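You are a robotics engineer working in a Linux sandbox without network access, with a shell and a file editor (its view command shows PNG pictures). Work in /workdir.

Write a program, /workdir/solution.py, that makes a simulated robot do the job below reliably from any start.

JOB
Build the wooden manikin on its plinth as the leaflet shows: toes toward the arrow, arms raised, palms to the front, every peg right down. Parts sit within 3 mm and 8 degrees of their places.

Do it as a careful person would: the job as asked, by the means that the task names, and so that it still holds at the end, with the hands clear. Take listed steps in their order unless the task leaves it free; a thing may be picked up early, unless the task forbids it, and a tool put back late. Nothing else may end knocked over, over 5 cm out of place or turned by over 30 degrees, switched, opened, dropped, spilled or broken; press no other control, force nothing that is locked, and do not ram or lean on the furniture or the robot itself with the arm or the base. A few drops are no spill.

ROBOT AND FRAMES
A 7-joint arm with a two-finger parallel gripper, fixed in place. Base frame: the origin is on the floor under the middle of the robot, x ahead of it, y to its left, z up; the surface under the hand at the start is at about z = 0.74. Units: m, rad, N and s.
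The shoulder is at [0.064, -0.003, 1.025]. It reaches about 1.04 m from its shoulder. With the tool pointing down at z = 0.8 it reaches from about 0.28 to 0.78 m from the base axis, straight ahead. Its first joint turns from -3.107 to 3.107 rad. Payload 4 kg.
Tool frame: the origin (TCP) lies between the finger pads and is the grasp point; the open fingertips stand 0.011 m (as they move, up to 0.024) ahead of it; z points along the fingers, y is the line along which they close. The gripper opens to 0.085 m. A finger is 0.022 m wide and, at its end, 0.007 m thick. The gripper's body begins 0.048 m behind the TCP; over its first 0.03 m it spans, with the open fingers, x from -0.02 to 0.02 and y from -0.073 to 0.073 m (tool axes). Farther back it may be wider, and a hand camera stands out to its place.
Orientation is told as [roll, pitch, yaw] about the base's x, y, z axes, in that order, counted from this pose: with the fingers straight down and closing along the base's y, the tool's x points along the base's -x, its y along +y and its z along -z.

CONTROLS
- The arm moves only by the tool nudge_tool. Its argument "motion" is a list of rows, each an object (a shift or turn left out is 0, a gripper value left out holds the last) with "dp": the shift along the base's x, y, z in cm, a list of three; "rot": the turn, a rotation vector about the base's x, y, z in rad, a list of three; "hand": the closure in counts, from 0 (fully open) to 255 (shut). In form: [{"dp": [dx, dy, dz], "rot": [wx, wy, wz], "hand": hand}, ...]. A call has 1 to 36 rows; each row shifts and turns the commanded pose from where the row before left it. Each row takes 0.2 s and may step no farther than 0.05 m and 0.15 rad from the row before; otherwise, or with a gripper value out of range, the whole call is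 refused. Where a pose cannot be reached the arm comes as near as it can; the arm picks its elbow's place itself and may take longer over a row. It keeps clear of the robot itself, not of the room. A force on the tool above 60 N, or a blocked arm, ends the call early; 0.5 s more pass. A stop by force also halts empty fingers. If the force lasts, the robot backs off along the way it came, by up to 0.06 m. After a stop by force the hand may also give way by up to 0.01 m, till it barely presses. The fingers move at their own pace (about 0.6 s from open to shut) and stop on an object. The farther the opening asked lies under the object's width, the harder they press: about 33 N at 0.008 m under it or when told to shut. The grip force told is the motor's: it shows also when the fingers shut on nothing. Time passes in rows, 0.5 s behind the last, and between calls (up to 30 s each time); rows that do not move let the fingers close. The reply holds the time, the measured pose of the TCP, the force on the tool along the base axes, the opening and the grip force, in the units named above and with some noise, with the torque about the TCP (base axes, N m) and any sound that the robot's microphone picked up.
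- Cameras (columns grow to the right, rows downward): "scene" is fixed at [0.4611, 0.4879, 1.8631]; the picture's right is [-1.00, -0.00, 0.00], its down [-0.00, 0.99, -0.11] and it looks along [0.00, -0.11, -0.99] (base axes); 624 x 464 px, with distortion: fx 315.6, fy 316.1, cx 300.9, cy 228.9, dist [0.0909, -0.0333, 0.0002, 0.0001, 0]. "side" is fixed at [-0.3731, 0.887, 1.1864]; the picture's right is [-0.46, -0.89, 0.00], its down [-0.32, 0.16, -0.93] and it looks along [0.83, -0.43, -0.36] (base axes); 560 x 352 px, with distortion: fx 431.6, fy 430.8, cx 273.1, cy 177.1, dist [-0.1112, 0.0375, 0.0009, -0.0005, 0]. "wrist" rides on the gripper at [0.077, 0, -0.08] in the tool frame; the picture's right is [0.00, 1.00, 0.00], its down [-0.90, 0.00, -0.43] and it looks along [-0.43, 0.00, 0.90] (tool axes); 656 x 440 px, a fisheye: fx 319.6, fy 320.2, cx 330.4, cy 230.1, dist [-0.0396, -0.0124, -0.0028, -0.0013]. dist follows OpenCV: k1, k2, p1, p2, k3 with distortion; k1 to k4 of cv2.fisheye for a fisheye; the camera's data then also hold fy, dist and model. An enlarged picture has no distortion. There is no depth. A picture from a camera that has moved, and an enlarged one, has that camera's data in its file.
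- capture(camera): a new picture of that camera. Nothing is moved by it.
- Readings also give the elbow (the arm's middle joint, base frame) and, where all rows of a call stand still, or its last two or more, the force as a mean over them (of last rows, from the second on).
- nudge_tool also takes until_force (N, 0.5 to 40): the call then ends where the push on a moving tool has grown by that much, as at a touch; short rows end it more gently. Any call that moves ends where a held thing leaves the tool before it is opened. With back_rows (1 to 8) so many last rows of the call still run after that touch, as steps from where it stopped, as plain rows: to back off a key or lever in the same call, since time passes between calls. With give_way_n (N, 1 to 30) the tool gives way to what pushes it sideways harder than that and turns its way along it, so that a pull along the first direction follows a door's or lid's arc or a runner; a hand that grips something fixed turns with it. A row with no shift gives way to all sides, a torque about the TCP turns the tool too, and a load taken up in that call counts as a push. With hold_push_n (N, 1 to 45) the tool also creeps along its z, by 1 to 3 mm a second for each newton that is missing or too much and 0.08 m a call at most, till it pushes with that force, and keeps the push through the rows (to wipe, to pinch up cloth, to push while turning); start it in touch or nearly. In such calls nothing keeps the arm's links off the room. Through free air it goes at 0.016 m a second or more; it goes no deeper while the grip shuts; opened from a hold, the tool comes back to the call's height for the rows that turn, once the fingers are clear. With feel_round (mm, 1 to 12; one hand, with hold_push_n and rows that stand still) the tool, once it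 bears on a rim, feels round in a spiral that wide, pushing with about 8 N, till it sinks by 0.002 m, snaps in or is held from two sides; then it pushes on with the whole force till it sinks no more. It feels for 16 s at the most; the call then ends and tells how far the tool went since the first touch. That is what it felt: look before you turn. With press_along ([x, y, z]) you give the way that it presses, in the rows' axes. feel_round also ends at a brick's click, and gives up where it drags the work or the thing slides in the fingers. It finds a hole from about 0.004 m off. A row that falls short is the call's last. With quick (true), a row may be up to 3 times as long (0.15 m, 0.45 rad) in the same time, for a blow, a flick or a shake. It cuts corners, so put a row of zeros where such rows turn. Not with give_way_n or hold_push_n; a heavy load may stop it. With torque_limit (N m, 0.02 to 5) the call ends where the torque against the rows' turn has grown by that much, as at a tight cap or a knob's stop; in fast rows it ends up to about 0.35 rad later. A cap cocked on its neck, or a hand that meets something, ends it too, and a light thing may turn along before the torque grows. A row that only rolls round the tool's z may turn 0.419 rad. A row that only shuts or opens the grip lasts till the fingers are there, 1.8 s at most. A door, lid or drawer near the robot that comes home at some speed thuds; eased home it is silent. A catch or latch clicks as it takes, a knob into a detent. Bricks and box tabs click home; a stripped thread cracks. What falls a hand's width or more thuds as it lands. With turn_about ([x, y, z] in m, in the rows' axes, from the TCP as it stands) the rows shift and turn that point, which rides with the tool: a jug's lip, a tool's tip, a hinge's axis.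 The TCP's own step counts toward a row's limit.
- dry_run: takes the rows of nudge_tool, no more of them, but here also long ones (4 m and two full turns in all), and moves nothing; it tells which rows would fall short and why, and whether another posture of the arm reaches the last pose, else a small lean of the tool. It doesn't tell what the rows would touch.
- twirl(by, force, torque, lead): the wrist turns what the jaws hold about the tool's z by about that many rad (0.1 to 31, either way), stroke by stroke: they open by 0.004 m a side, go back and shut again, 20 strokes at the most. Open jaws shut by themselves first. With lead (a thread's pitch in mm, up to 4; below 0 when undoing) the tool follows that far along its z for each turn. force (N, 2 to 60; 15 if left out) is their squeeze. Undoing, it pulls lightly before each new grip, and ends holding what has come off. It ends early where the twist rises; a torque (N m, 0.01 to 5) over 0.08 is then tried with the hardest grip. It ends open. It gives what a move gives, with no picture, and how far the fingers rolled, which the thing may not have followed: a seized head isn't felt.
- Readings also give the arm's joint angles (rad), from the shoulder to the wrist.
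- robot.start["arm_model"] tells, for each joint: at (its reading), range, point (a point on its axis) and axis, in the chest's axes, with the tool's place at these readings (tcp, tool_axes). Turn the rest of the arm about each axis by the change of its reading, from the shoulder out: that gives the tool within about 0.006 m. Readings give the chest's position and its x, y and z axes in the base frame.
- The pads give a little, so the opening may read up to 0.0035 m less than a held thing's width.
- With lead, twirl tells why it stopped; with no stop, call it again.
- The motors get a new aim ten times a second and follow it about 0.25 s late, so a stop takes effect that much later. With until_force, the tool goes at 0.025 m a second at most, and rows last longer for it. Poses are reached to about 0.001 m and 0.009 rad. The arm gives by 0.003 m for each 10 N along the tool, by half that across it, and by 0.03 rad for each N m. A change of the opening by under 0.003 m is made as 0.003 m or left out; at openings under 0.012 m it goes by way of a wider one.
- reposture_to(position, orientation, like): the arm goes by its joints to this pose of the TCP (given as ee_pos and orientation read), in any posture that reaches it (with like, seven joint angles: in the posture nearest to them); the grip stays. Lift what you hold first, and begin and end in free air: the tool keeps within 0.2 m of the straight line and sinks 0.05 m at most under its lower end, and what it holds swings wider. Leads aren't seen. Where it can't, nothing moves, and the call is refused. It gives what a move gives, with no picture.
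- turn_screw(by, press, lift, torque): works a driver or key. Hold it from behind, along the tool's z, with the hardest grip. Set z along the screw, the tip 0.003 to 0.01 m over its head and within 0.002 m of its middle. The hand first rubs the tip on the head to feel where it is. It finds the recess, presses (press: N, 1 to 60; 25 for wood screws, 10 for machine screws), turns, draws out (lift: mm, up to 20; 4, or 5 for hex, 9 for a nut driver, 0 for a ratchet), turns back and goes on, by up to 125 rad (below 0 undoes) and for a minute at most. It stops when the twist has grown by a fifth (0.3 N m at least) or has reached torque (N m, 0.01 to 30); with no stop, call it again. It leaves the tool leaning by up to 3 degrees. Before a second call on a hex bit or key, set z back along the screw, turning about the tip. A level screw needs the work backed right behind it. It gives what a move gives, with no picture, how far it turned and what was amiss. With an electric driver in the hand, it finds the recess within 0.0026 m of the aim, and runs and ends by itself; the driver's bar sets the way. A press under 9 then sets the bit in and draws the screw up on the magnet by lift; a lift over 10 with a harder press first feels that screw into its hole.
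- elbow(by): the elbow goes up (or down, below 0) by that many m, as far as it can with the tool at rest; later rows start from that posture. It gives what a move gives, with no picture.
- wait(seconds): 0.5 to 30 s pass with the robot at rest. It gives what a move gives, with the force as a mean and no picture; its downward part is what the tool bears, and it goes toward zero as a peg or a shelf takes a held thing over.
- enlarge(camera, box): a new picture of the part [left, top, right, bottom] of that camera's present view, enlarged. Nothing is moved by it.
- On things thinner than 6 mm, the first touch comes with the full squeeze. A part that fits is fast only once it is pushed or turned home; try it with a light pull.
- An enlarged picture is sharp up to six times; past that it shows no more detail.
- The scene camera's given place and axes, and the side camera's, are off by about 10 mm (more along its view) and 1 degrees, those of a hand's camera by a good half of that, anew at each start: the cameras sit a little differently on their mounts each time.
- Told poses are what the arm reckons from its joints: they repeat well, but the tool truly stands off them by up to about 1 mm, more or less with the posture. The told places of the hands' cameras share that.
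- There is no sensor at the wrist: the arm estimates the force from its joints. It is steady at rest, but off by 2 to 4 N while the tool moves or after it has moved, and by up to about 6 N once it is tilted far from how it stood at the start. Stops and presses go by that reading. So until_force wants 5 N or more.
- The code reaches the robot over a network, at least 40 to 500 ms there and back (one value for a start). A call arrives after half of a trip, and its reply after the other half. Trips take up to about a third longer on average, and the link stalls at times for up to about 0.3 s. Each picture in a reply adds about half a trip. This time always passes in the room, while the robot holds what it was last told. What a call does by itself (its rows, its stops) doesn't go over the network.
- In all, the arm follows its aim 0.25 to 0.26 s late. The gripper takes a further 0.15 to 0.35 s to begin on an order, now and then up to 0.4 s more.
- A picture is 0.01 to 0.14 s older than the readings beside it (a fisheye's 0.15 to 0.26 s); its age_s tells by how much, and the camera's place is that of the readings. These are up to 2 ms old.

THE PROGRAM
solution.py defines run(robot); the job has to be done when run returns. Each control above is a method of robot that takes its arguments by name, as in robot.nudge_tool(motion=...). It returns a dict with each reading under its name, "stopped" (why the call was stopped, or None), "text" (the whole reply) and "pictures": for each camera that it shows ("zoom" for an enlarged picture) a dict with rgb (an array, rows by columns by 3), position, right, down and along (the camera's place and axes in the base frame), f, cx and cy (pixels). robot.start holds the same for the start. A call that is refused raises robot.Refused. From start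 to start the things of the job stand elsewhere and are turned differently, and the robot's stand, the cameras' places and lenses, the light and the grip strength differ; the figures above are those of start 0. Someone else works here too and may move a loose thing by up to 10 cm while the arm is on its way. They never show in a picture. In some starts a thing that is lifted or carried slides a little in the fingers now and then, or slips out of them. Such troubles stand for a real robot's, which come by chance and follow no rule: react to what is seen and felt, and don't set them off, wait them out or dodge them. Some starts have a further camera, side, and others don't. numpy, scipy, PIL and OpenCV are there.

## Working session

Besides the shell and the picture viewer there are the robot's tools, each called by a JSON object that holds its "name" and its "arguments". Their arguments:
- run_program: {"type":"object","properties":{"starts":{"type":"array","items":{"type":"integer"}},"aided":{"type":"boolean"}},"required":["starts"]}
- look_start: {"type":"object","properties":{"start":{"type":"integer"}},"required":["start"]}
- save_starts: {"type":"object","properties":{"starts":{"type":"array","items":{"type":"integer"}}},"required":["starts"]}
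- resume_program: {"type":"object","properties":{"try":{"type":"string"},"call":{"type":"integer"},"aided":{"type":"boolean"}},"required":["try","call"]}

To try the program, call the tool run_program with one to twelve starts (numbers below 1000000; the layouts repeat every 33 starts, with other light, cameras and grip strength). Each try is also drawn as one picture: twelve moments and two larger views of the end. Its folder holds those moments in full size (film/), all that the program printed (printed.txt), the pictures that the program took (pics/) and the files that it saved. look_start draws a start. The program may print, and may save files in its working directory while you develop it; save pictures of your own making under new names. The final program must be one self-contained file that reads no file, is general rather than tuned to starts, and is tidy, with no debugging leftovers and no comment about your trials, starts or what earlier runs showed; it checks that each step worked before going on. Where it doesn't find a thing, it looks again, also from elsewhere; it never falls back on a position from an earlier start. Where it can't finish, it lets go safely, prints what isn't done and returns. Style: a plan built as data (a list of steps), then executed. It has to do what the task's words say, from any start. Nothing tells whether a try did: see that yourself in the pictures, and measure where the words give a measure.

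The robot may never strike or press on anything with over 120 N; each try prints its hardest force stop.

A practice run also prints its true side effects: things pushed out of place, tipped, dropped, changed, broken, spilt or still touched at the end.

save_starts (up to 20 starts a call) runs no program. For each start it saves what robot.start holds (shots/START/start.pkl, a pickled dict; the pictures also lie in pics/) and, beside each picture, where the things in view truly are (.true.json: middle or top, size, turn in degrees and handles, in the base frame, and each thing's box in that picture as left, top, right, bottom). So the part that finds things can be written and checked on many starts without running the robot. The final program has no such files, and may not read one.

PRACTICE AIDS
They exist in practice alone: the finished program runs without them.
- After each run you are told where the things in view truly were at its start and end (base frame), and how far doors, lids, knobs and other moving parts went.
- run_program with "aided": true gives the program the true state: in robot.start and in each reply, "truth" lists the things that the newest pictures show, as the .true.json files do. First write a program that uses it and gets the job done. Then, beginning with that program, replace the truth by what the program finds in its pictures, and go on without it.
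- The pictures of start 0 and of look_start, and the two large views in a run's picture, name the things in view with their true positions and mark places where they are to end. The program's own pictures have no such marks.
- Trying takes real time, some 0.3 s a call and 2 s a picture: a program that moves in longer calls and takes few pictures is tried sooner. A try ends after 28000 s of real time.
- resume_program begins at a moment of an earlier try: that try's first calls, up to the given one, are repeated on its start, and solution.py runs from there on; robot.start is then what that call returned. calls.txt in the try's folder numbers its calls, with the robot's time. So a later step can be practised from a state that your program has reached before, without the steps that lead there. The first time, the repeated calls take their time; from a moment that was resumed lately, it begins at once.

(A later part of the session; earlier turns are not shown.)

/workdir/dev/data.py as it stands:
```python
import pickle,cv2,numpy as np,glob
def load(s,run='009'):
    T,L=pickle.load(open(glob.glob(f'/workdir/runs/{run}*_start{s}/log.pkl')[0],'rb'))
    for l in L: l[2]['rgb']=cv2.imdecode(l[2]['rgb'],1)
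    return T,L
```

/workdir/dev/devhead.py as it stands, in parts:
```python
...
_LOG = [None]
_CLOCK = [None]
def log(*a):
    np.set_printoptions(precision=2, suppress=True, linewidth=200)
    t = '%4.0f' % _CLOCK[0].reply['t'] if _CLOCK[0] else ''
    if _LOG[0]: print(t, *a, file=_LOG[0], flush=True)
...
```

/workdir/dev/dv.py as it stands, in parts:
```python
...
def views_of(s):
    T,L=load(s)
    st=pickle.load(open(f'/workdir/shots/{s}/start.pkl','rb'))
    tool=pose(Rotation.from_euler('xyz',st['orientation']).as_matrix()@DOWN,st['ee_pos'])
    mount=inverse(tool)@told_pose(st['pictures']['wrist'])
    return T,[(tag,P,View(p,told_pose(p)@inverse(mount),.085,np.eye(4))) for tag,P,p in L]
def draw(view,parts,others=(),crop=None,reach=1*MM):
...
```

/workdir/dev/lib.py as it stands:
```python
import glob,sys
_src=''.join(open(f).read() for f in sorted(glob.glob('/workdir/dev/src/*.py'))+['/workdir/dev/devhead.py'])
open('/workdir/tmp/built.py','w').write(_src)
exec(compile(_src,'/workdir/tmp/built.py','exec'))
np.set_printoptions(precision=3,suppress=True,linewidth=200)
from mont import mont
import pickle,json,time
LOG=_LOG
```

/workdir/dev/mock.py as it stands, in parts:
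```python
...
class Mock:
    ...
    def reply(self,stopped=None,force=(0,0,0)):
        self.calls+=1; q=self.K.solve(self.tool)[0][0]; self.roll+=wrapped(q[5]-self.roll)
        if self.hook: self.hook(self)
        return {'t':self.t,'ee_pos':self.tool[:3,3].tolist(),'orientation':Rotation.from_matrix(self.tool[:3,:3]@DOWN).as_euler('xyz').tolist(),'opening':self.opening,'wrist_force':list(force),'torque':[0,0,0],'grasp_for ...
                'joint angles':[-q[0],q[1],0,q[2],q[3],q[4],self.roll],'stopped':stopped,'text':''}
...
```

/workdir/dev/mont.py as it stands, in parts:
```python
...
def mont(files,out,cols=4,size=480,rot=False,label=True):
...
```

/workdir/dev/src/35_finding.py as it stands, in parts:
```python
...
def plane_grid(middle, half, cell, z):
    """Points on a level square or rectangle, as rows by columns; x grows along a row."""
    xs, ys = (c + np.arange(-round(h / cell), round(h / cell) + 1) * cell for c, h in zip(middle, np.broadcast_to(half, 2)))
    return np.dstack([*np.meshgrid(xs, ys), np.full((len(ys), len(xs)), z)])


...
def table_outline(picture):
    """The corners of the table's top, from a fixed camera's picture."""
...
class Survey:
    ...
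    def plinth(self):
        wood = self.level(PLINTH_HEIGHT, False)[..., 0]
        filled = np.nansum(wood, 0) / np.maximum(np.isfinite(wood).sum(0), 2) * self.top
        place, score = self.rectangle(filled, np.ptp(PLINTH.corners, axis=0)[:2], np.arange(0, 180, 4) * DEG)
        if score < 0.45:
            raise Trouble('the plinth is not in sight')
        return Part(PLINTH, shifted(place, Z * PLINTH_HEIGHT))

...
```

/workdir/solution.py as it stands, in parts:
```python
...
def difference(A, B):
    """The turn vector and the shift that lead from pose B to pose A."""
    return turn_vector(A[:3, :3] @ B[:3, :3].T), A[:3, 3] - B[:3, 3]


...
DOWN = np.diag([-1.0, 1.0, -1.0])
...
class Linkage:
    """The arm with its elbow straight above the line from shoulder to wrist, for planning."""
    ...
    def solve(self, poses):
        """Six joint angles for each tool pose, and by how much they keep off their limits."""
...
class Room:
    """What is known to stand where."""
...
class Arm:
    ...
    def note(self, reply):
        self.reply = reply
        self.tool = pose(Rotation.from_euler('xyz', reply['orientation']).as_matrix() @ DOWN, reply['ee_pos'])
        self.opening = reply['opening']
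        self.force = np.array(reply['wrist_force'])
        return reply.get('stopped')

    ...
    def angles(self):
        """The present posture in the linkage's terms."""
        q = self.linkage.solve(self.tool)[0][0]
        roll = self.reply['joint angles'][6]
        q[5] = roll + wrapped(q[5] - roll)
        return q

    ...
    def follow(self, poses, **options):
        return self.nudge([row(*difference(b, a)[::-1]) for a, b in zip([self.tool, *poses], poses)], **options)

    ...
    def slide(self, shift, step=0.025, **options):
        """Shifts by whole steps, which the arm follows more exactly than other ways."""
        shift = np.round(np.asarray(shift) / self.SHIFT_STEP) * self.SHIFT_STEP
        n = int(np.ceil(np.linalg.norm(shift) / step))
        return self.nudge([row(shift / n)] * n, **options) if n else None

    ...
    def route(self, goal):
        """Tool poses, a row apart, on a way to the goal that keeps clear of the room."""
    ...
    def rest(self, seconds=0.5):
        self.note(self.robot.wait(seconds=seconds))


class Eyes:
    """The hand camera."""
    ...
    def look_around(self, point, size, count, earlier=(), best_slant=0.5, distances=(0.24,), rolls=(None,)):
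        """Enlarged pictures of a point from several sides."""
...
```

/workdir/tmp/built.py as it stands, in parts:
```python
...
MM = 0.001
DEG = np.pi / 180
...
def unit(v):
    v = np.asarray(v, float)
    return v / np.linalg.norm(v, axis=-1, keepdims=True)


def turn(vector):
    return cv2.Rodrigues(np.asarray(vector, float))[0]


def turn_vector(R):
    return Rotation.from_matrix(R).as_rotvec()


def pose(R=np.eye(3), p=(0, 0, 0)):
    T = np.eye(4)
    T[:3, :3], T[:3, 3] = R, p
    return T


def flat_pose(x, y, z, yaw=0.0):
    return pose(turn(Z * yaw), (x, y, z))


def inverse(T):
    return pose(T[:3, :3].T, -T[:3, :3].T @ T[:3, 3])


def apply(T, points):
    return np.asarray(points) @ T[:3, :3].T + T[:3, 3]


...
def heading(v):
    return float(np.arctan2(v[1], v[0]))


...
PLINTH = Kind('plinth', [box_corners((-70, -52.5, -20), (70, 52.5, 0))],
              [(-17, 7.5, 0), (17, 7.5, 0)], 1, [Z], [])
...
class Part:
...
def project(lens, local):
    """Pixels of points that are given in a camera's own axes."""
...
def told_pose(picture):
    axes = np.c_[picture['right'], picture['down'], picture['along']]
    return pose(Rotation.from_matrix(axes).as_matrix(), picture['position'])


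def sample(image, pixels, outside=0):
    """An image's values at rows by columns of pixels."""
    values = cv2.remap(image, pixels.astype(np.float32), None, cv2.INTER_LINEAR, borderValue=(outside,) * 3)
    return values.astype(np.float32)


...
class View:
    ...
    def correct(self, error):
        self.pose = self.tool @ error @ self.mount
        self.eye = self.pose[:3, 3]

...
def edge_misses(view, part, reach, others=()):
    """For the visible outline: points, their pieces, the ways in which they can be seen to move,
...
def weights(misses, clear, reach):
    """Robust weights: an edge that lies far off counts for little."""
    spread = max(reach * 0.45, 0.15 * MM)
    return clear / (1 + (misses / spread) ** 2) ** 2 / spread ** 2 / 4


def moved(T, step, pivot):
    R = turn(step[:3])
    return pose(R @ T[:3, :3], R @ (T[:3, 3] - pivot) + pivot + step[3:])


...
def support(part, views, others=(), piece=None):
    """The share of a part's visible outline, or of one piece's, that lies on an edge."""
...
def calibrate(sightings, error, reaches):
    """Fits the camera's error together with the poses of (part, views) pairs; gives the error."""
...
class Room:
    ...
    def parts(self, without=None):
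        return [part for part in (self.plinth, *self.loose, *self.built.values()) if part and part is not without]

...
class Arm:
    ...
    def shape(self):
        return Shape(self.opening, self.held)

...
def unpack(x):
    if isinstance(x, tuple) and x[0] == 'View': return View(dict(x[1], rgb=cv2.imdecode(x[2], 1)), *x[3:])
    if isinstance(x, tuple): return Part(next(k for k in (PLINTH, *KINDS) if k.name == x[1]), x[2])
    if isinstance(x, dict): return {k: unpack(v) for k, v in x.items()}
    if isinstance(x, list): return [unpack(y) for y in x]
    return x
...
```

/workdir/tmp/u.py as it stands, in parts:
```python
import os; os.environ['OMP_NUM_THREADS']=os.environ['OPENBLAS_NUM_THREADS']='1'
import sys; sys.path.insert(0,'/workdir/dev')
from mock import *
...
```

View /workdir/tmp/a.png

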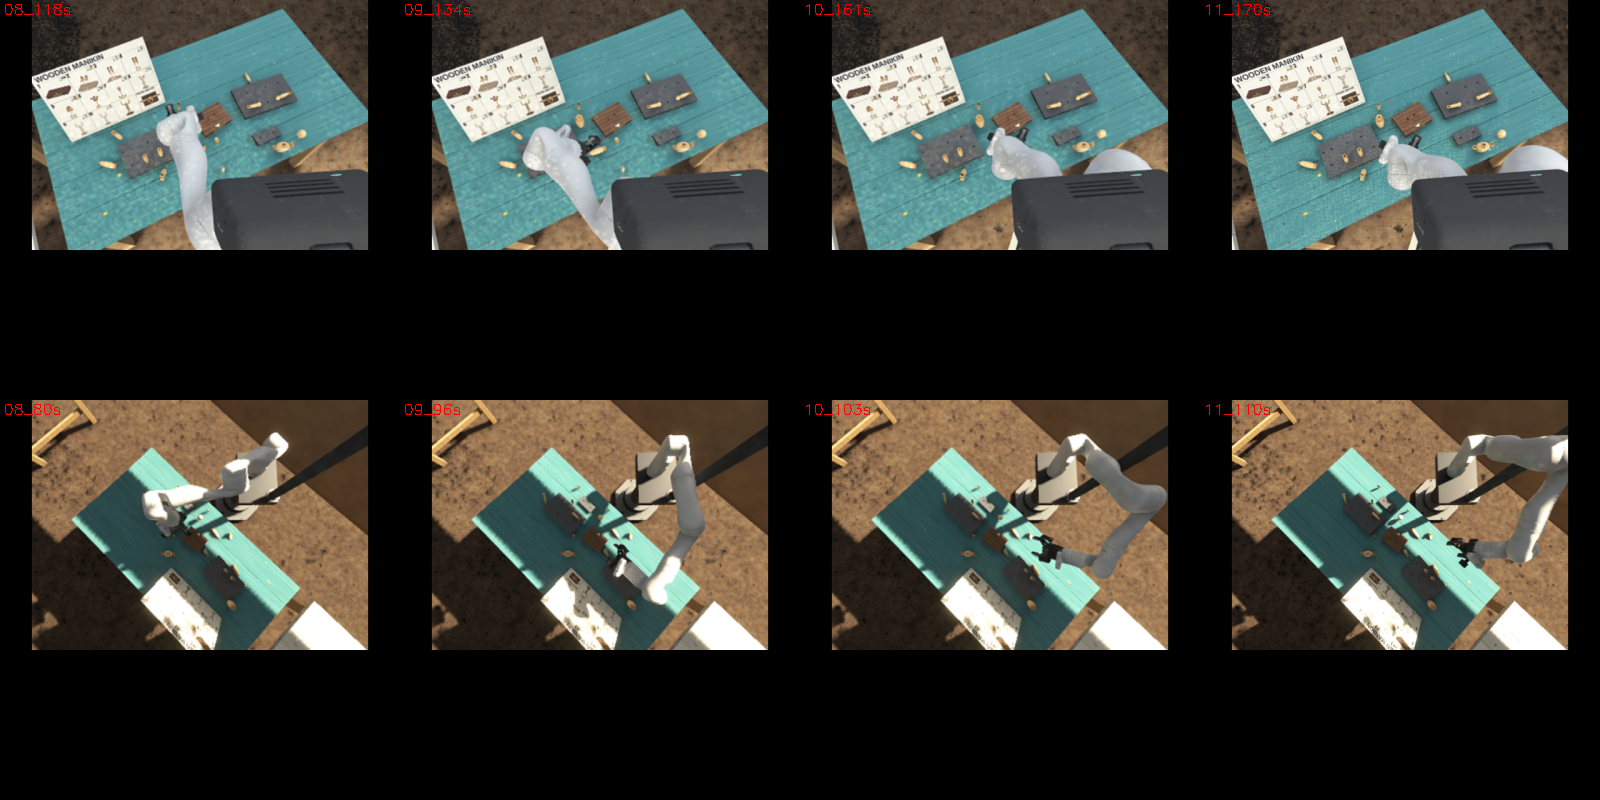

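```bash
cd /workdir; cat > dev/exp5.py <<'EOF'

def run(robot):
    _LOG[0]=open('log.txt','w')
    room=Room(Linkage(robot.start)); arm=Arm(robot,room); eyes=Eyes(robot,arm); _CLOCK[0]=arm
    arm.slide(Z*max(0,1.07-arm.tool[2,3])); room.unknown_height=.09
    log([ (j,np.round(v,2).tolist()) for j,v in robot.start['arm_model'].items() if j in('range','at')])
    K=arm.linkage; G=[]
    class Fake:
        pass
    real=arm.travel
    def fake(T): G.append(T); arm.tool=T; arm.reply=dict(arm.reply); arm.reply['joint angles']=[0]*6+[K.solve(T)[0][0][5]]
    arm.travel=fake; eyes.close_up=lambda p,s: type('V',(),{'eye':(arm.tool@eyes.mount)[:3,3]})
    eyes.look_around(np.array([.457,.452,.75]), 0.23, 7, distances=(0.36, 0.2), rolls=(0, 1.5, 1.5, 0, -1.5, -1.5, 0))
    eyes.look_around(np.array([.229,.279,.76]), 0.14, 3)
    arm.rest()
    def joints(q): return [-q[0],q[1],0,q[2],q[3],q[4],q[5]]
    def rep(T):
        q=K.solve(T)[0][0]
        try: arm.note(robot.reposture_to(position=T[:3,3].tolist(),orientation=Rotation.from_matrix(T[:3,:3]@DOWN).as_euler('xyz').tolist(),like=[float(v) for v in np.array(joints(q))*SG]))
        except robot.Refused as e: log('refused',e)
    q=arm.angles(); j=np.array(arm.reply['joint angles']); log(np.array(joints(q)),j); SG=np.array([np.sign(-q[0]*j[0]),1,1,1,1,1,1])
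    for T in G:
        rep(T); log('B',np.array(joints(K.solve(T)[0][0]))*SG,np.array(arm.reply['joint angles']),'%.1f'%(np.linalg.norm(difference(T,arm.tool)[1])*1e3))
    log(arm.reply['text'][:300])
    for T in G:
        arm.follow(arm.route(T)); log('A',np.array(joints(K.solve(T)[0][0]))*SG,np.array(arm.reply['joint angles']),'%.1f'%(np.linalg.norm(difference(T,arm.tool)[1])*1e3))
EOF
cat dev/src/*.py dev/devhead.py dev/exp5.py > solution.py
```

```text
(no output)
```

{"name": "run_program", "arguments": {"starts": [0], "aided": true}}

```text
start 0: the program ran to its end; ended at 94 s after 22 calls; force stops 0; side effects: none; picture: runs/015_start0/film.png
truly, at the start (base frame, m): weighted plinth middle [0.457, 0.452, 0.75], turned -40.0 degrees; manikin hips middle [0.242, 0.835, 0.772], turned 136.0 degrees; manikin chest middle [0.619, 0.538, 0.775], turned 175.0 degrees; manikin head middle [0.419, 0.315, 0.771], turned -123.0 degrees; manikin foot middle [0.228, 0.432, 0.754], turned -166.0 degrees; manikin shin middle [0.235, 0.683, 0.784], turned -49.0 degrees; manikin thigh middle [0.204, 0.642, 0.752], turned 27.0 degrees; manikin upper arm middle [0.572, 0.305, 0.766], turned 135.0 degrees; manikin forearm middle [0.585, 0.429, 0.769], turned 122.0 degrees; manikin hand middle [0.556, 0.104, 0.764], turned -5.0 degrees; manikin foot middle [0.386, 0.534, 0.754], turned 27.0 degrees; manikin shin middle [0.274, 0.637, 0.784], turned -49.0 degrees; manikin thigh middle [0.322, 0.415, 0.752], turned 36.0 degrees; manikin upper arm middle [0.779, 0.181, 0.747], turned 103.0 degrees; manikin forearm middle [0.596, 0.208, 0.769], turned 89.0 degrees; manikin hand middle [0.368, 0.267, 0.764], turned 165.0 degrees
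truly, at the end (base frame, m): weighted plinth middle [0.457, 0.452, 0.75], turned -40.0 degrees; manikin hips middle [0.242, 0.835, 0.772], turned 136.0 degrees; manikin chest middle [0.619, 0.538, 0.775], turned 175.0 degrees; manikin head middle [0.419, 0.315, 0.771], turned -123.0 degrees; manikin foot middle [0.228, 0.432, 0.754], turned -166.0 degrees; manikin shin middle [0.235, 0.683, 0.784], turned -49.0 degrees; manikin thigh middle [0.204, 0.642, 0.752], turned 27.0 degrees; manikin upper arm middle [0.572, 0.305, 0.766], turned 135.0 degrees; manikin forearm middle [0.585, 0.429, 0.769], turned 122.0 degrees; manikin hand middle [0.556, 0.104, 0.764], turned -5.0 degrees; manikin foot middle [0.386, 0.534, 0.754], turned 27.0 degrees; manikin shin middle [0.274, 0.637, 0.784], turned -49.0 degrees; manikin thigh middle [0.322, 0.415, 0.752], turned 36.0 degrees; manikin upper arm middle [0.779, 0.181, 0.747], turned 103.0 degrees; manikin forearm middle [0.596, 0.208, 0.769], turned 89.0 degrees; manikin hand middle [0.368, 0.267, 0.764], turned 165.0 degrees
```

```bash
cd /workdir; cat runs/015*/log.txt
```

```text
   2 [('at', [0.88, 0.32, -0.03, 1.67, 0.01, 1.15, 2.24]), ('range', [[-3.05, 3.05], [-2.2, 2.2], [-3.05, 3.05], [0.03, 2.53], [-3.05, 3.05], [-2.04, 2.04], [-3.05, 3.05]])]
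   3 [-0.9   0.26  0.    1.47 -0.    1.41  2.24] [ 0.87  0.27 -0.04  1.47  0.01  1.41  2.23]
   7 B [ 0.34  0.24  0.    2.14 -1.08  0.61  1.2 ] [ 0.35  0.24  0.01  2.14 -1.09  0.62  1.21] 0.3
  12 B [1.04 0.89 0.   0.86 0.25 1.51 0.9 ] [ 1.03  0.89 -0.02  0.86  0.25  1.5   0.9 ] 0.6
  16 B [ 0.29  1.13  0.    0.46 -0.62  1.88  1.49] [ 0.28  1.13 -0.07  0.46 -0.57  1.87  1.48] 0.5
  25 B [ 1.32  0.48  0.    2.08  1.28  0.6  -1.54] [ 1.33  0.48  0.01  2.09  1.29  0.59 -1.55] 0.5
  34 B [ 0.08  0.41  0.    2.29 -1.47  0.81  0.4 ] [ 0.07  0.41 -0.01  2.29 -1.47  0.81  0.39] 0.5
  39 B [ 0.49  1.04  0.    0.69 -0.45  1.67 -0.87] [ 0.49  1.04  0.01  0.68 -0.46  1.67 -0.87] 0.2
  39 refused it found no way there; nothing moved
  39 B [ 2.06  0.72  0.    2.08  1.18  1.24 -1.83] [ 0.49  1.04  0.01  0.68 -0.46  1.67 -0.87] 373.2
  43 B [ 1.64  0.41  0.    2.03  0.45  1.04 -1.04] [ 1.61  0.41 -0.02  2.03  0.46  1.04 -1.04] 0.4
  46 B [ 0.88  0.62  0.    1.57 -0.15  1.34 -1.75] [ 0.88  0.62  0.01  1.57 -0.15  1.34 -1.74] 0.5
  49 B [ 0.73  0.14  0.    2.25 -0.4   0.7  -1.34] [ 0.7   0.14 -0.03  2.25 -0.4   0.7  -1.33] 0.5
  49 t: 48.9
ee_pos: [0.2313, 0.2578, 0.9129]
orientation: [-0.075, -0.259, 2.245]
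wrist_force: [1.0, -0.1, 0.9]
torque: [0.05, 0.13, -0.02]
opening: 0.0851
grasp_force: 0.1
joint angles: [0.702, 0.138, -0.028, 2.255, -0.396, 0.696, -1.335]
elbow: [0.1082, 0.0331, 1.4422]
chest position: [0.0001, -0.0, 1
  53 A [ 0.34  0.24  0.    2.14 -1.08  0.61  1.2 ] [ 0.06  0.27 -0.34  2.12 -0.96  0.54  1.09] 1.3
  58 A [1.04 0.89 0.   0.86 0.25 1.51 0.9 ] [ 1.02  0.89 -0.04  0.85  0.28  1.51  0.89] 0.8
  61 A [ 0.29  1.13  0.    0.46 -0.62  1.88  1.49] [ 0.22  1.15 -0.41  0.45 -0.28  1.83  1.4 ] 0.7
  67 A [ 1.32  0.48  0.    2.08  1.28  0.6  -1.54] [ 1.56  0.49  0.32  2.09  1.16  0.46 -1.45] 0.6
  73 A [ 0.08  0.41  0.    2.29 -1.47  0.81  0.4 ] [ 0.11  0.41  0.05  2.3  -1.48  0.83  0.4 ] 1.0
  77 A [ 0.49  1.04  0.    0.69 -0.45  1.67 -0.87] [ 0.55  1.04  0.18  0.69 -0.6   1.7  -0.82] 1.0
  84 A [ 2.06  0.72  0.    2.08  1.18  1.24 -1.83] [ 1.79  0.76 -0.38  2.07  1.28  1.47 -1.92] 0.3
  87 A [ 1.64  0.41  0.    2.03  0.45  1.04 -1.04] [ 1.22  0.48 -0.56  2.01  0.65  1.17 -1.27] 0.1
  92 A [ 0.88  0.62  0.    1.57 -0.15  1.34 -1.75] [ 0.74  0.64 -0.21  1.56 -0.05  1.34 -1.85] 1.2
  94 A [ 0.73  0.14  0.    2.25 -0.4   0.7  -1.34] [ 0.44  0.14 -0.32  2.26 -0.34  0.67 -1.4 ] 1.1
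```

```bash
cd /workdir; cat > tmp/p.py <<'EOF'
import sys; sys.path.insert(0,'/workdir/dev')
from dv import *
ims=[]
for s in range(33):
    st=pickle.load(open(f'/workdir/shots/{s}/start.pkl','rb')); P=st['pictures']['scene']; C=table_outline(P)
    ac=min(C[1:3]-C[:2],key=np.linalg.norm); ah=heading(ac*np.sign(ac@C.mean(0)))
    if s in (0,1,3,6,9,14,17,22,27,30,31,32):
        g=plane_grid((0.2,0),.75,.004,.8); ims.append(sample(P['rgb'],project(P,apply(inverse(told_pose(P)),g))).astype(np.uint8)[::-1,:,::-1].copy())
        cv2.circle(ims[-1],(int((.064+.55)/.004),187),4,(0,0,255),-1); cv2.putText(ims[-1],str(s),(5,20),0,.7,(0,255,255),2)
    print(s,round(ah/DEG),np.round(P['position'],2).tolist(),end='; ')
mont(ims,'/workdir/tmp/a.png',4,375)
EOF
python3 tmp/p.py
```

```text
0 46 [0.46, 0.49, 1.86]; 1 45 [0.15, 0.26, 1.89]; 2 45 [0.53, 0.3, 1.91]; 3 -1 [0.7, -0.23, 1.81]; 4 0 [0.25, -0.24, 1.88]; 5 0 [0.11, -0.07, 1.83]; 6 45 [0.32, 0.45, 2.23]; 7 0 [0.23, -0.09, 1.81]; 8 45 [0.31, 0.1, 1.84]; 9 46 [0.28, 0.18, 1.81]; 10 45 [0.36, 0.11, 1.82]; 11 46 [0.11, 0.4, 1.76]; 12 45 [0.12, 0.08, 2.14]; 13 45 [0.55, 0.43, 1.83]; 14 45 [0.36, -0.14, 2.19]; 15 45 [0.22, 0.19, 1.9]; 16 45 [0.2, 0.24, 1.87]; 17 45 [0.1, 0.28, 1.84]; 18 0 [0.13, -0.26, 2.15]; 19 45 [0.01, 0.27, 2.13]; 20 -1 [0.59, -0.15, 1.86]; 21 45 [0.24, 0.21, 1.9]; 22 45 [-0.1, 0.27, 1.84]; 23 45 [0.47, -0.02, 1.83]; 24 45 [0.01, 0.33, 1.79]; 25 45 [-0.02, 0.42, 1.81]; 26 46 [0.21, 0.18, 1.81]; 27 0 [0.6, -0.05, 1.87]; 28 45 [0.05, 0.3, 2.14]; 29 45 [0.57, 0.38, 1.84]; 30 1 [0.93, -0.01, 1.8]; 31 46 [0.09, 0.23, 1.84]; 32 0 [0.73, -0.55, 2.14]; 
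```

View /workdir/tmp/a.png

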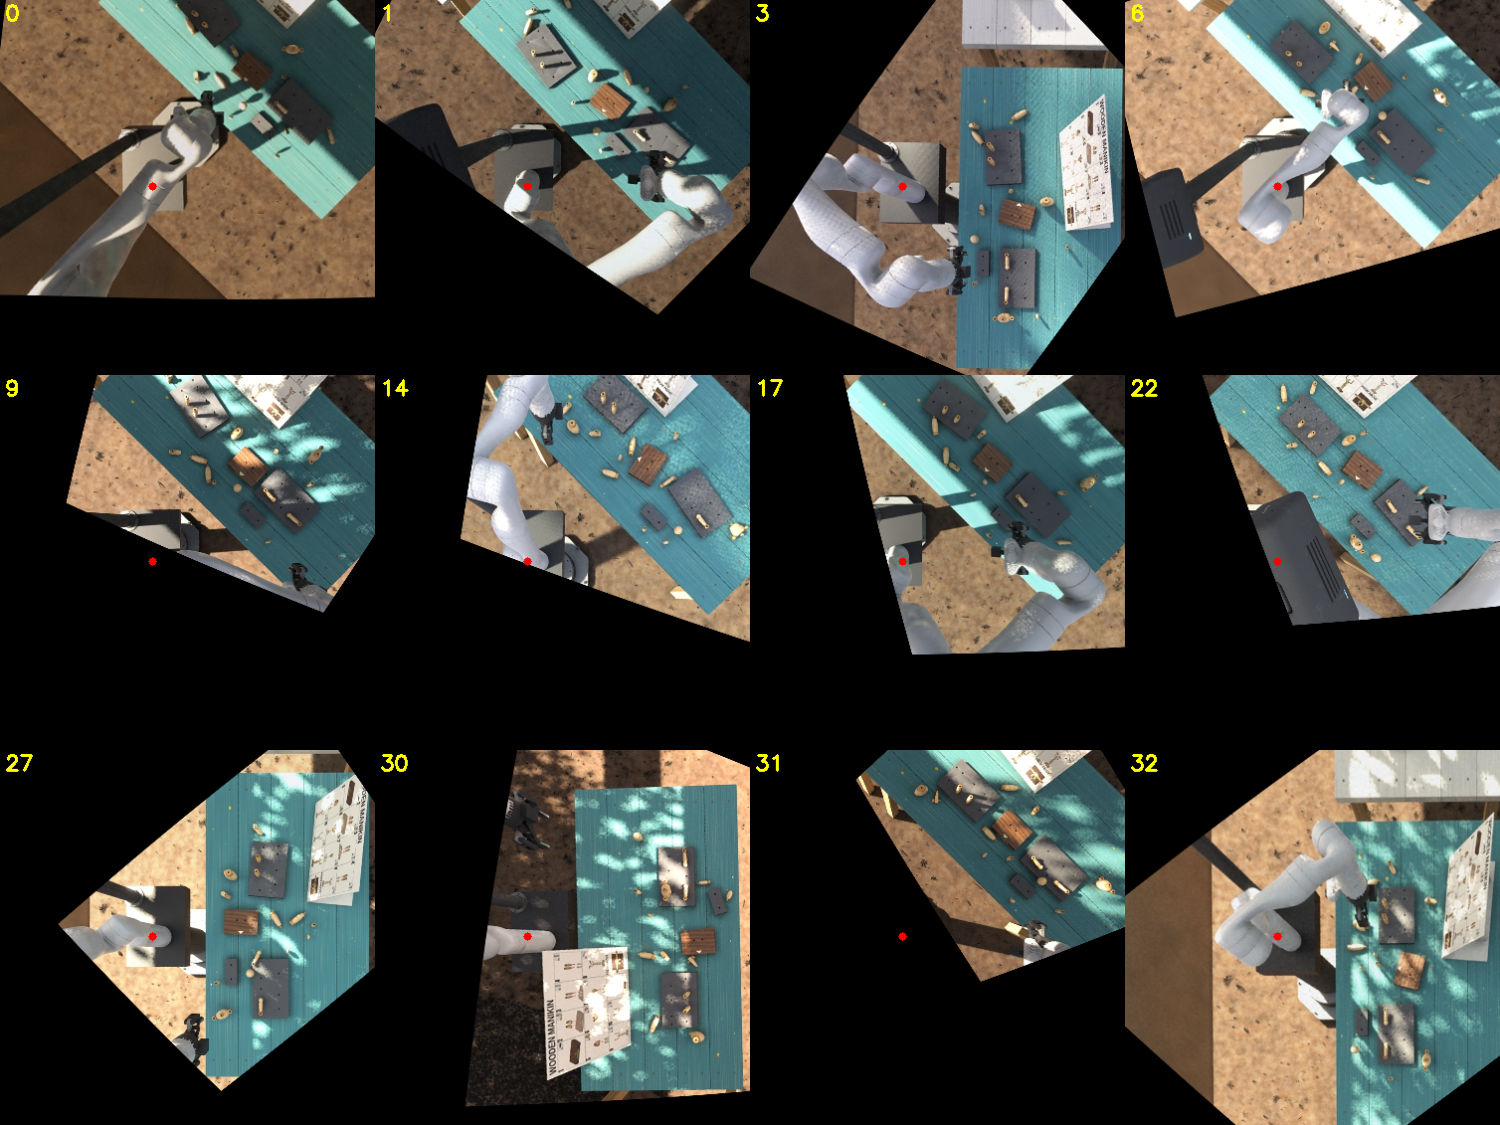

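```bash
cd /workdir; cat > tmp/p.py <<'EOF'
import sys; sys.path.insert(0,'/workdir/dev')
from dv import *
ims=[]
for s in range(33):
    st=pickle.load(open(f'/workdir/shots/{s}/start.pkl','rb')); P=st['pictures']['scene']; C=table_outline(P)
    ac=min(C[1:3]-C[:2],key=np.linalg.norm); ah=heading(ac*np.sign(ac@C.mean(0)))
    if s not in (0,1,3,6,9,14,17,22,27,31,32):
        g=apply(flat_pose(0,0,0,ah),plane_grid((0.55,0),(.55,.8),.004,.76)); ims.append(np.rot90(sample(P['rgb'],project(P,apply(inverse(told_pose(P)),g))).astype(np.uint8)[::-1,:,::-1]).copy())
        cv2.putText(ims[-1],str(s),(5,20),0,.7,(0,255,255),2)
ims=[cv2.resize(i,(320,220),interpolation=cv2.INTER_AREA) for i in ims]; ims+=[ims[0]*0]*3
cv2.imwrite('/workdir/tmp/a.png',np.vstack([np.hstack(ims[i:i+5]) for i in range(0,25,5)]))
EOF
python3 tmp/p.py
```

```text
(no output)
```

View /workdir/tmp/a.png

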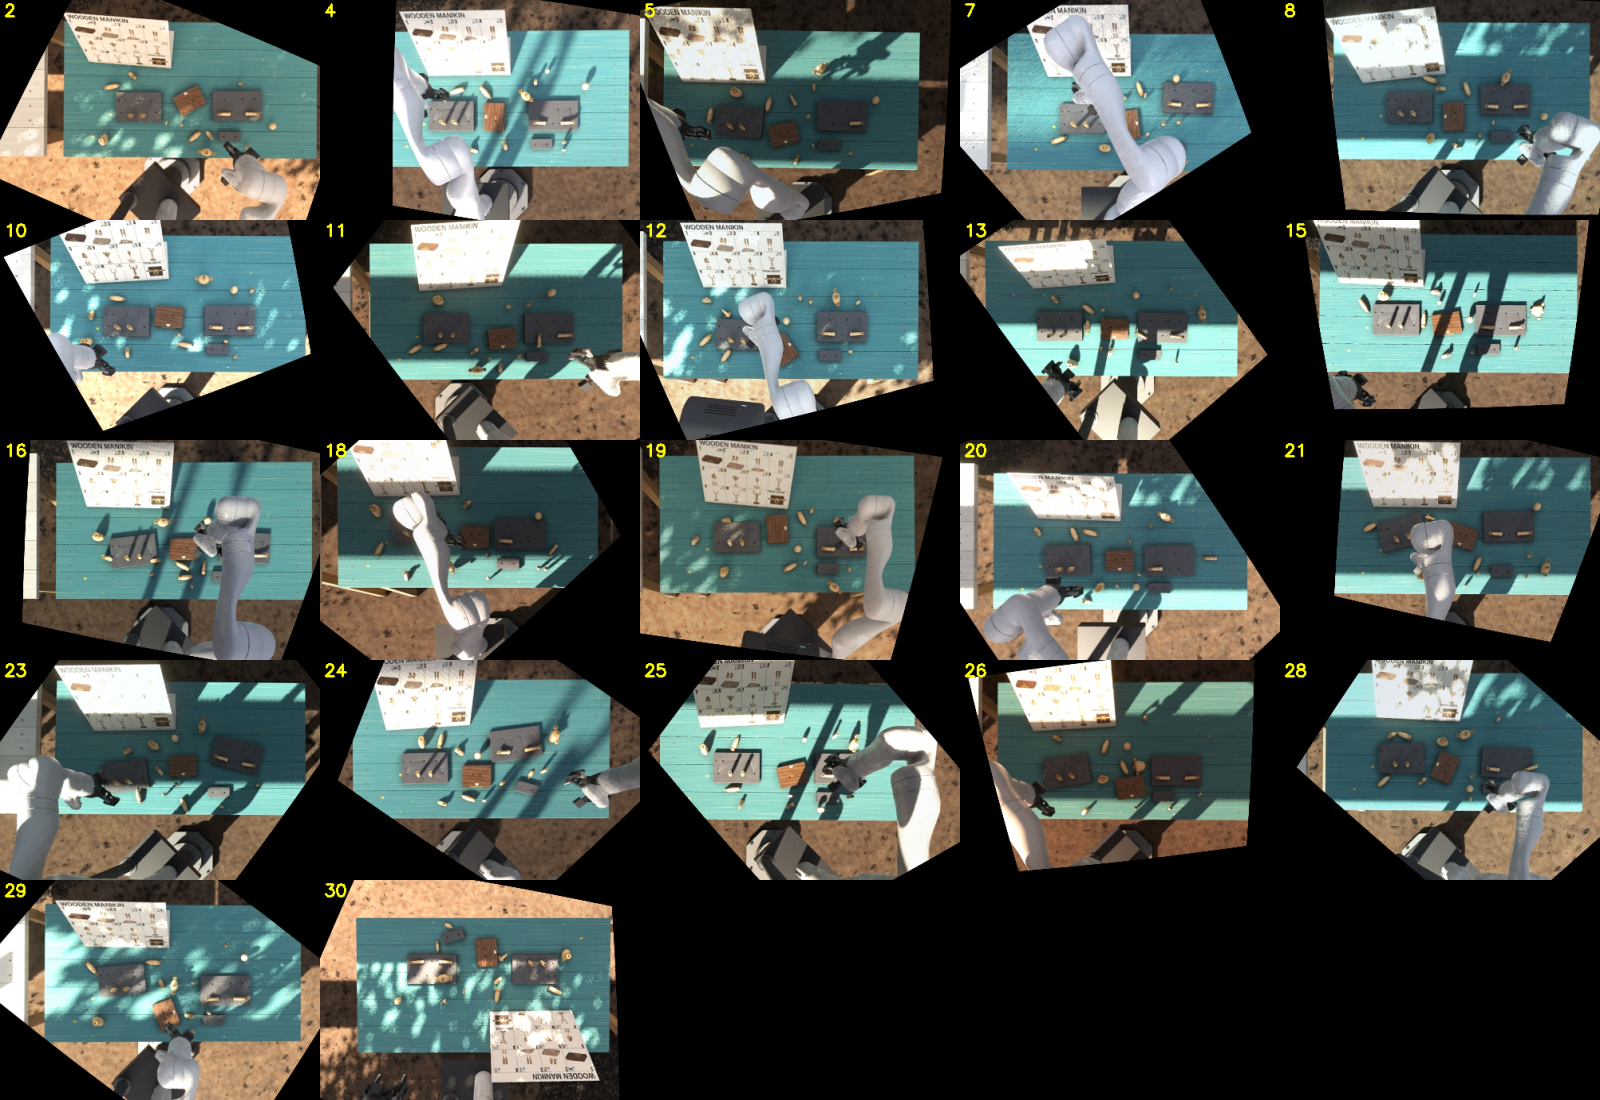

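```bash
cd /workdir; cat > tmp/c4.py <<'EOF'
import sys; sys.path.insert(0,'/workdir/dev')
from dv import *
import glob
gt=pickle.load(open('/workdir/tmp/gt.pkl','rb')); E=gt[14][0]; print('gt14',turn_vector(E[:3,:3])*1e3,E[:3,3]*1e3)
ims=[]
for s in (14,30):
    P,V=unpack(pickle.load(open(glob.glob(f'/workdir/runs/014_start{s}/k*plinth.pkl')[0],'rb'))); p=Part(PLINTH,P)
    E=inverse(V[0].tool)@V[0].pose@inverse(V[0].mount)
    print([round(support(p,[v]),2) for v in V])
    ims+=[draw(v,[p],crop=20) for v in V[:6]]
    for k in range(4):
        E=calibrate([(p,V)],E,(2.5,1.5,1.5,1,1,1,1,.6,.6)); print(s,turn_vector(E[:3,:3])*1e3,E[:3,3]*1e3,p.pose[:3,3]*1e3,support(p,V))
mont(ims,'/workdir/tmp/a.png',4,400)
EOF
python3 tmp/c4.py
```

```text
gt14 [-2.572  0.706 -6.132] [-0.622 -3.338 -9.226]
[np.float64(0.71), np.float64(0.68), np.float64(0.65), np.float64(0.66), np.float64(0.83), np.float64(0.75), np.float64(0.62)]
14 [-6.748  4.314 -2.882] [ -1.479  -4.28  -10.095] [514.325 404.474 760.827] 0.8566844074894073
14 [-6.464  3.816 -1.23 ] [-1.369 -4.205 -9.882] [514.34  404.506 760.788] 0.8564874227983722
14 [-6.447  3.785 -1.137] [-1.361 -4.199 -9.885] [514.338 404.5   760.789] 0.8566943247679706
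14 [-6.438  3.794 -1.163] [-1.363 -4.199 -9.876] [514.339 404.504 760.789] 0.8566893418961682
[np.float64(0.94), np.float64(0.82), np.float64(0.66), np.float64(0.91), np.float64(0.85), np.float64(0.92), np.float64(0.78)]
30 [-7.014  3.142  8.992] [-0.37   1.773 10.608] [725.3   -15.043 760.102] 0.8455702102679461
30 [-7.035  3.126  9.049] [-0.364  1.77  10.62 ] [725.305 -15.048 760.103] 0.844982831401211
30 [-7.034  3.108  9.107] [-0.361  1.768 10.618] [725.304 -15.046 760.102] 0.8447794446792658
30 [-7.037  3.101  9.123] [-0.359  1.769 10.615] [725.304 -15.047 760.104] 0.8445955191199677
```

View /workdir/tmp/a.png

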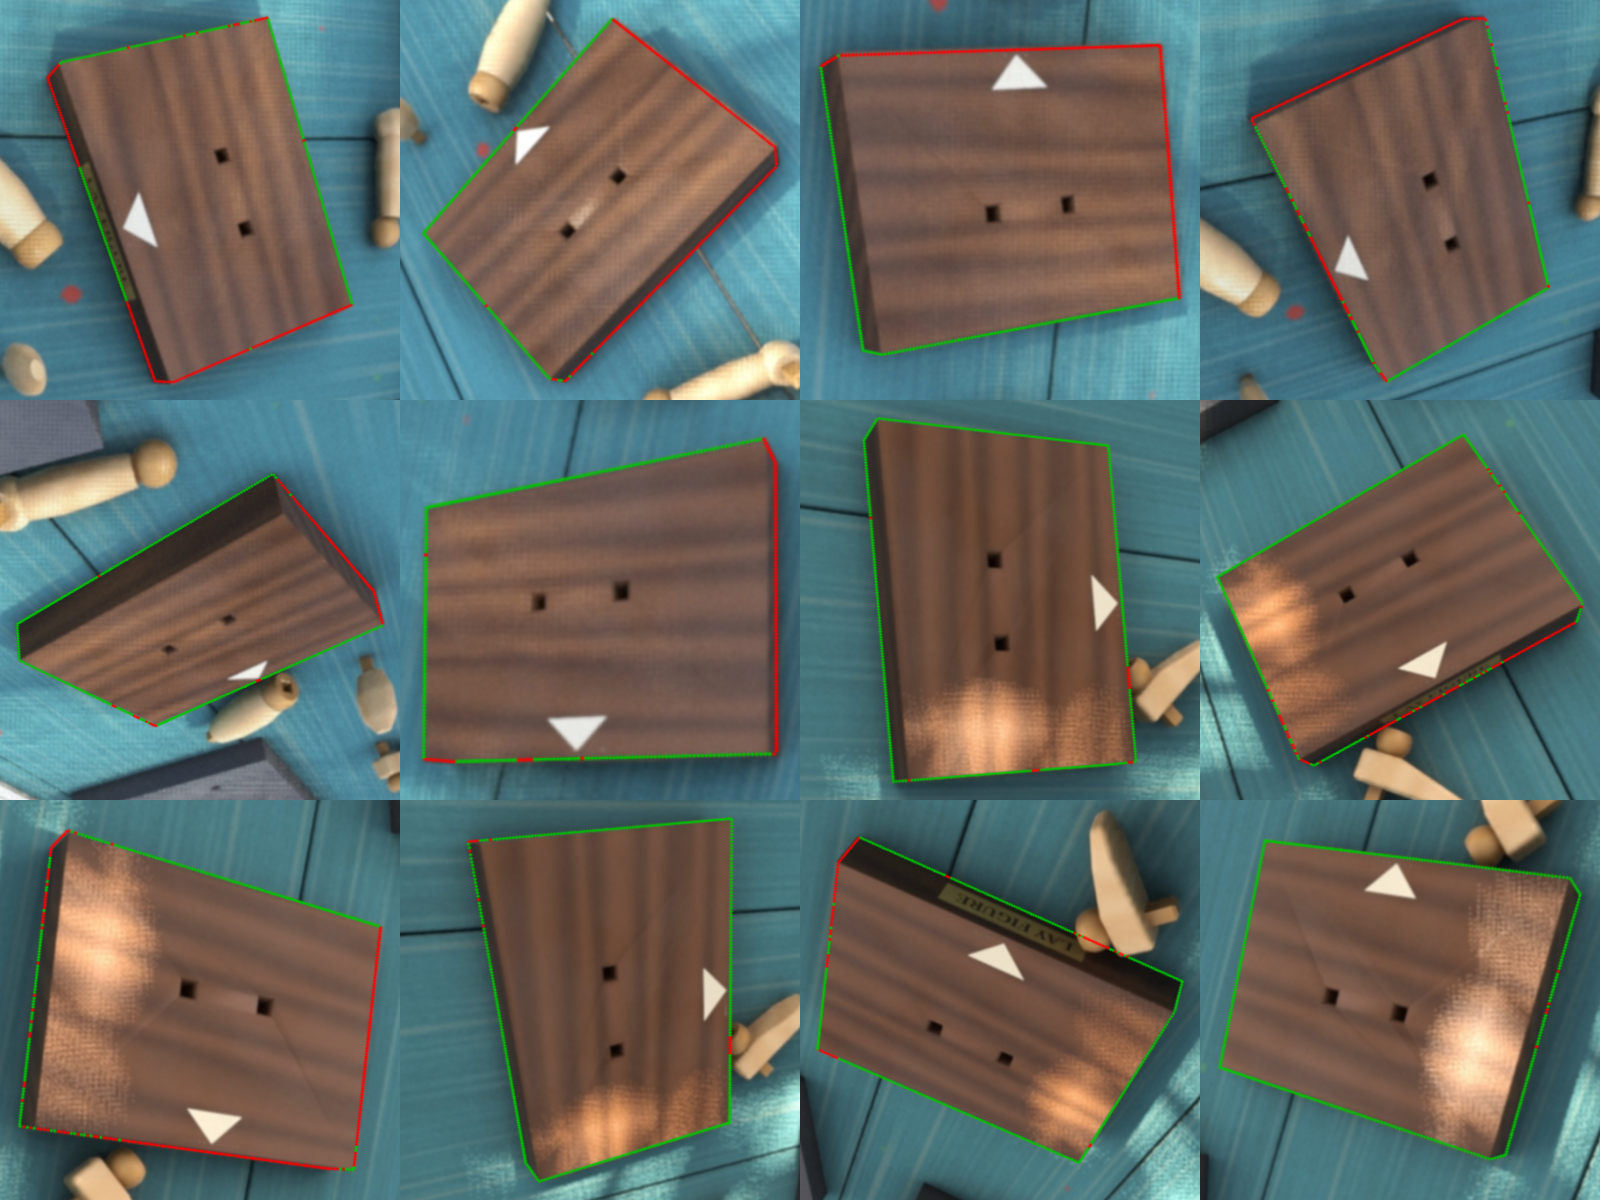

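```bash
cd /workdir; cat > tmp/c5.py <<'EOF'
import sys; sys.path.insert(0,'/workdir/dev')
from dv import *
import glob
run=sys.argv[1]
for s in map(int,sys.argv[2:]):
    S=unpack(pickle.load(open(glob.glob(f'/workdir/runs/{run}_start{s}/k*sight.pkl')[0],'rb')))
    st=pickle.load(open(f'/workdir/shots/{s}/start.pkl','rb')); K=Linkage(st); M=st['arm_model']
    V=[v for p,vs in S for v in vs]; E0=inverse(V[0].tool)@V[0].pose@inverse(V[0].mount)
    def axes(q):
        T=np.eye(4); o=[]
        for a,p,z,r in zip(M['at'],M['point'],M['axis'],q):
            p=np.array(p)+st['chest position']; z=np.array(z); o.append((T[:3,:3]@z,apply(T,p))); R=turn(z*(r-a)); T=T@pose(R,p-R@p)
        return o
    for v in V:
        q=K.solve(v.tool)[0][0]; v.q=v.lens.get('joints',[q[0],q[1],0,q[2],q[3],q[4],q[5]]); v.told=v.tool.copy(); A=axes(v.q); t=v.tool[:3,3]
        v.B={'none':np.zeros((6,1)),'joints':np.array([np.r_[z,np.cross(z,t-p)] for z,p in A[1:6]]).T}
        v.B['links']=np.c_[v.B['joints'],np.r_[0,0,0,unit(A[3][1]-A[1][1])],np.r_[0,0,0,unit(A[5][1]-A[3][1])]]
        v.B['sag']=np.c_[v.B['joints'],np.array([v.B['joints'][:,j]*np.cross(t-A[j+1][1],-Z)@np.eye(6)[:0].T.sum() if 0 else v.B['joints'][:,j]*(np.cross(t-A[j+1][1],-Z)@A[j+1][0]) for j in (0,2,4)]).T]
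        v.B['shift']=np.array([np.r_[0,0,0,e*f] for e in np.eye(3) for f in [*(v.tool[:3,:3].ravel())]]).T
    for model in ('none','joints','links','sag'):
        E=E0.copy(); n=V[0].B[model].shape[1]; th=np.zeros(n); parts=[Part(p.kind,p.pose.copy()) for p,_ in S]; N=6*len(S)+6+n
        for reach in np.array((2,2,1.5,1.5,1,1,1,.8,.6,.6))*MM:
            H=np.diag(np.r_[np.tile(np.repeat((0.1,0.02),3)**-2.,len(S)),np.repeat((0.012,0.008),3)**-2.,np.full(n,.003**-2)]); g=np.zeros(N); g[-n:]=-th/.003**2; res=[]
            for k,(part,(_,vs)) in enumerate(zip(parts,S)):
                own=np.r_[6*k:6*k+6,N-6-n:N]
                for v in vs:
                    d=v.B[model]@th; v.tool=moved(v.told,d,v.told[:3,3]); v.correct(E)
                    P,_,W,m,c=edge_misses(v,part,reach); Jt=-np.c_[np.cross(P-v.tool[:3,3],W),W]
                    J=np.c_[np.cross(P-part.middle,W),W,Jt[:,:3]@v.tool[:3,:3],Jt[:,3:]@v.tool[:3,:3],Jt@v.B[model]]; w=weights(m,c,reach)*min(1,100/max(1,len(m)))
                    H[np.ix_(own,own)]+=J.T@(J*w[:,None]); g[own]+=J.T@(w*m)
                    if len(m)>10: Jv=W@v.pose[:3,:2]; res.append(np.linalg.solve(Jv.T@(Jv*w[:,None])+np.eye(2),Jv.T@(w*m)))
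            x=np.linalg.solve(H,g); th+=x[-n:]; x=x[:-n].reshape(-1,6); E=moved(E,x[-1],np.zeros(3))
            for p,d in zip(parts,x): p.pose=moved(p.pose,d,p.middle)
        print(s,model,'rms %.3f'%(np.sqrt(np.mean(np.square(res)))*1e3),'sup %.3f'%np.mean([support(p,vs) for p,(_,vs) in zip(parts,S)]),turn_vector(E[:3,:3])*1e3,E[:3,3]*1e3,th*1e3,'z %.1f'%(parts[0].pose[2,3]*1e3))
EOF
python3 tmp/c5.py 014 14 30
```

```text
14 none rms 0.101 sup 0.878 [-3.918  0.173 -7.213] [-0.591 -3.24  -8.956] [0.] z 760.8
14 joints rms 0.064 sup 0.904 [-3.698 -0.443 -5.888] [-0.505 -3.364 -8.649] [-1.392  0.274  0.737  0.765 -0.584] z 760.7
14 links rms 0.069 sup 0.903 [-3.477 -0.431 -5.596] [-0.415 -3.337 -5.782] [-0.889  0.261  0.529  0.831 -0.411  2.446  2.113] z 758.9
14 sag rms 0.062 sup 0.905 [-3.757 -0.605 -5.778] [-0.475 -3.378 -8.599] [ 0.323  0.132  0.571  0.813 -0.523 -2.347 -0.465  1.031] z 760.5
30 none rms 0.126 sup 0.828 [1.817 1.604 6.712] [-0.122  3.711 11.767] [0.] z 759.7
30 joints rms 0.062 sup 0.882 [ 0.426 -0.402  5.495] [ 0.162  3.422 10.901] [ 2.745  0.808 -0.664  0.867  0.774] z 759.0
30 links rms 0.064 sup 0.884 [ 0.362 -0.712  4.901] [ 0.333  3.422 13.8  ] [ 3.201  0.788 -0.843  0.897  0.809  2.663  1.913] z 757.3
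30 sag rms 0.061 sup 0.882 [ 0.406 -0.409  5.692] [ 0.168  3.417 10.855] [ 2.729  0.796 -0.251  0.879  0.786  0.153 -1.165  0.512] z 758.9
```

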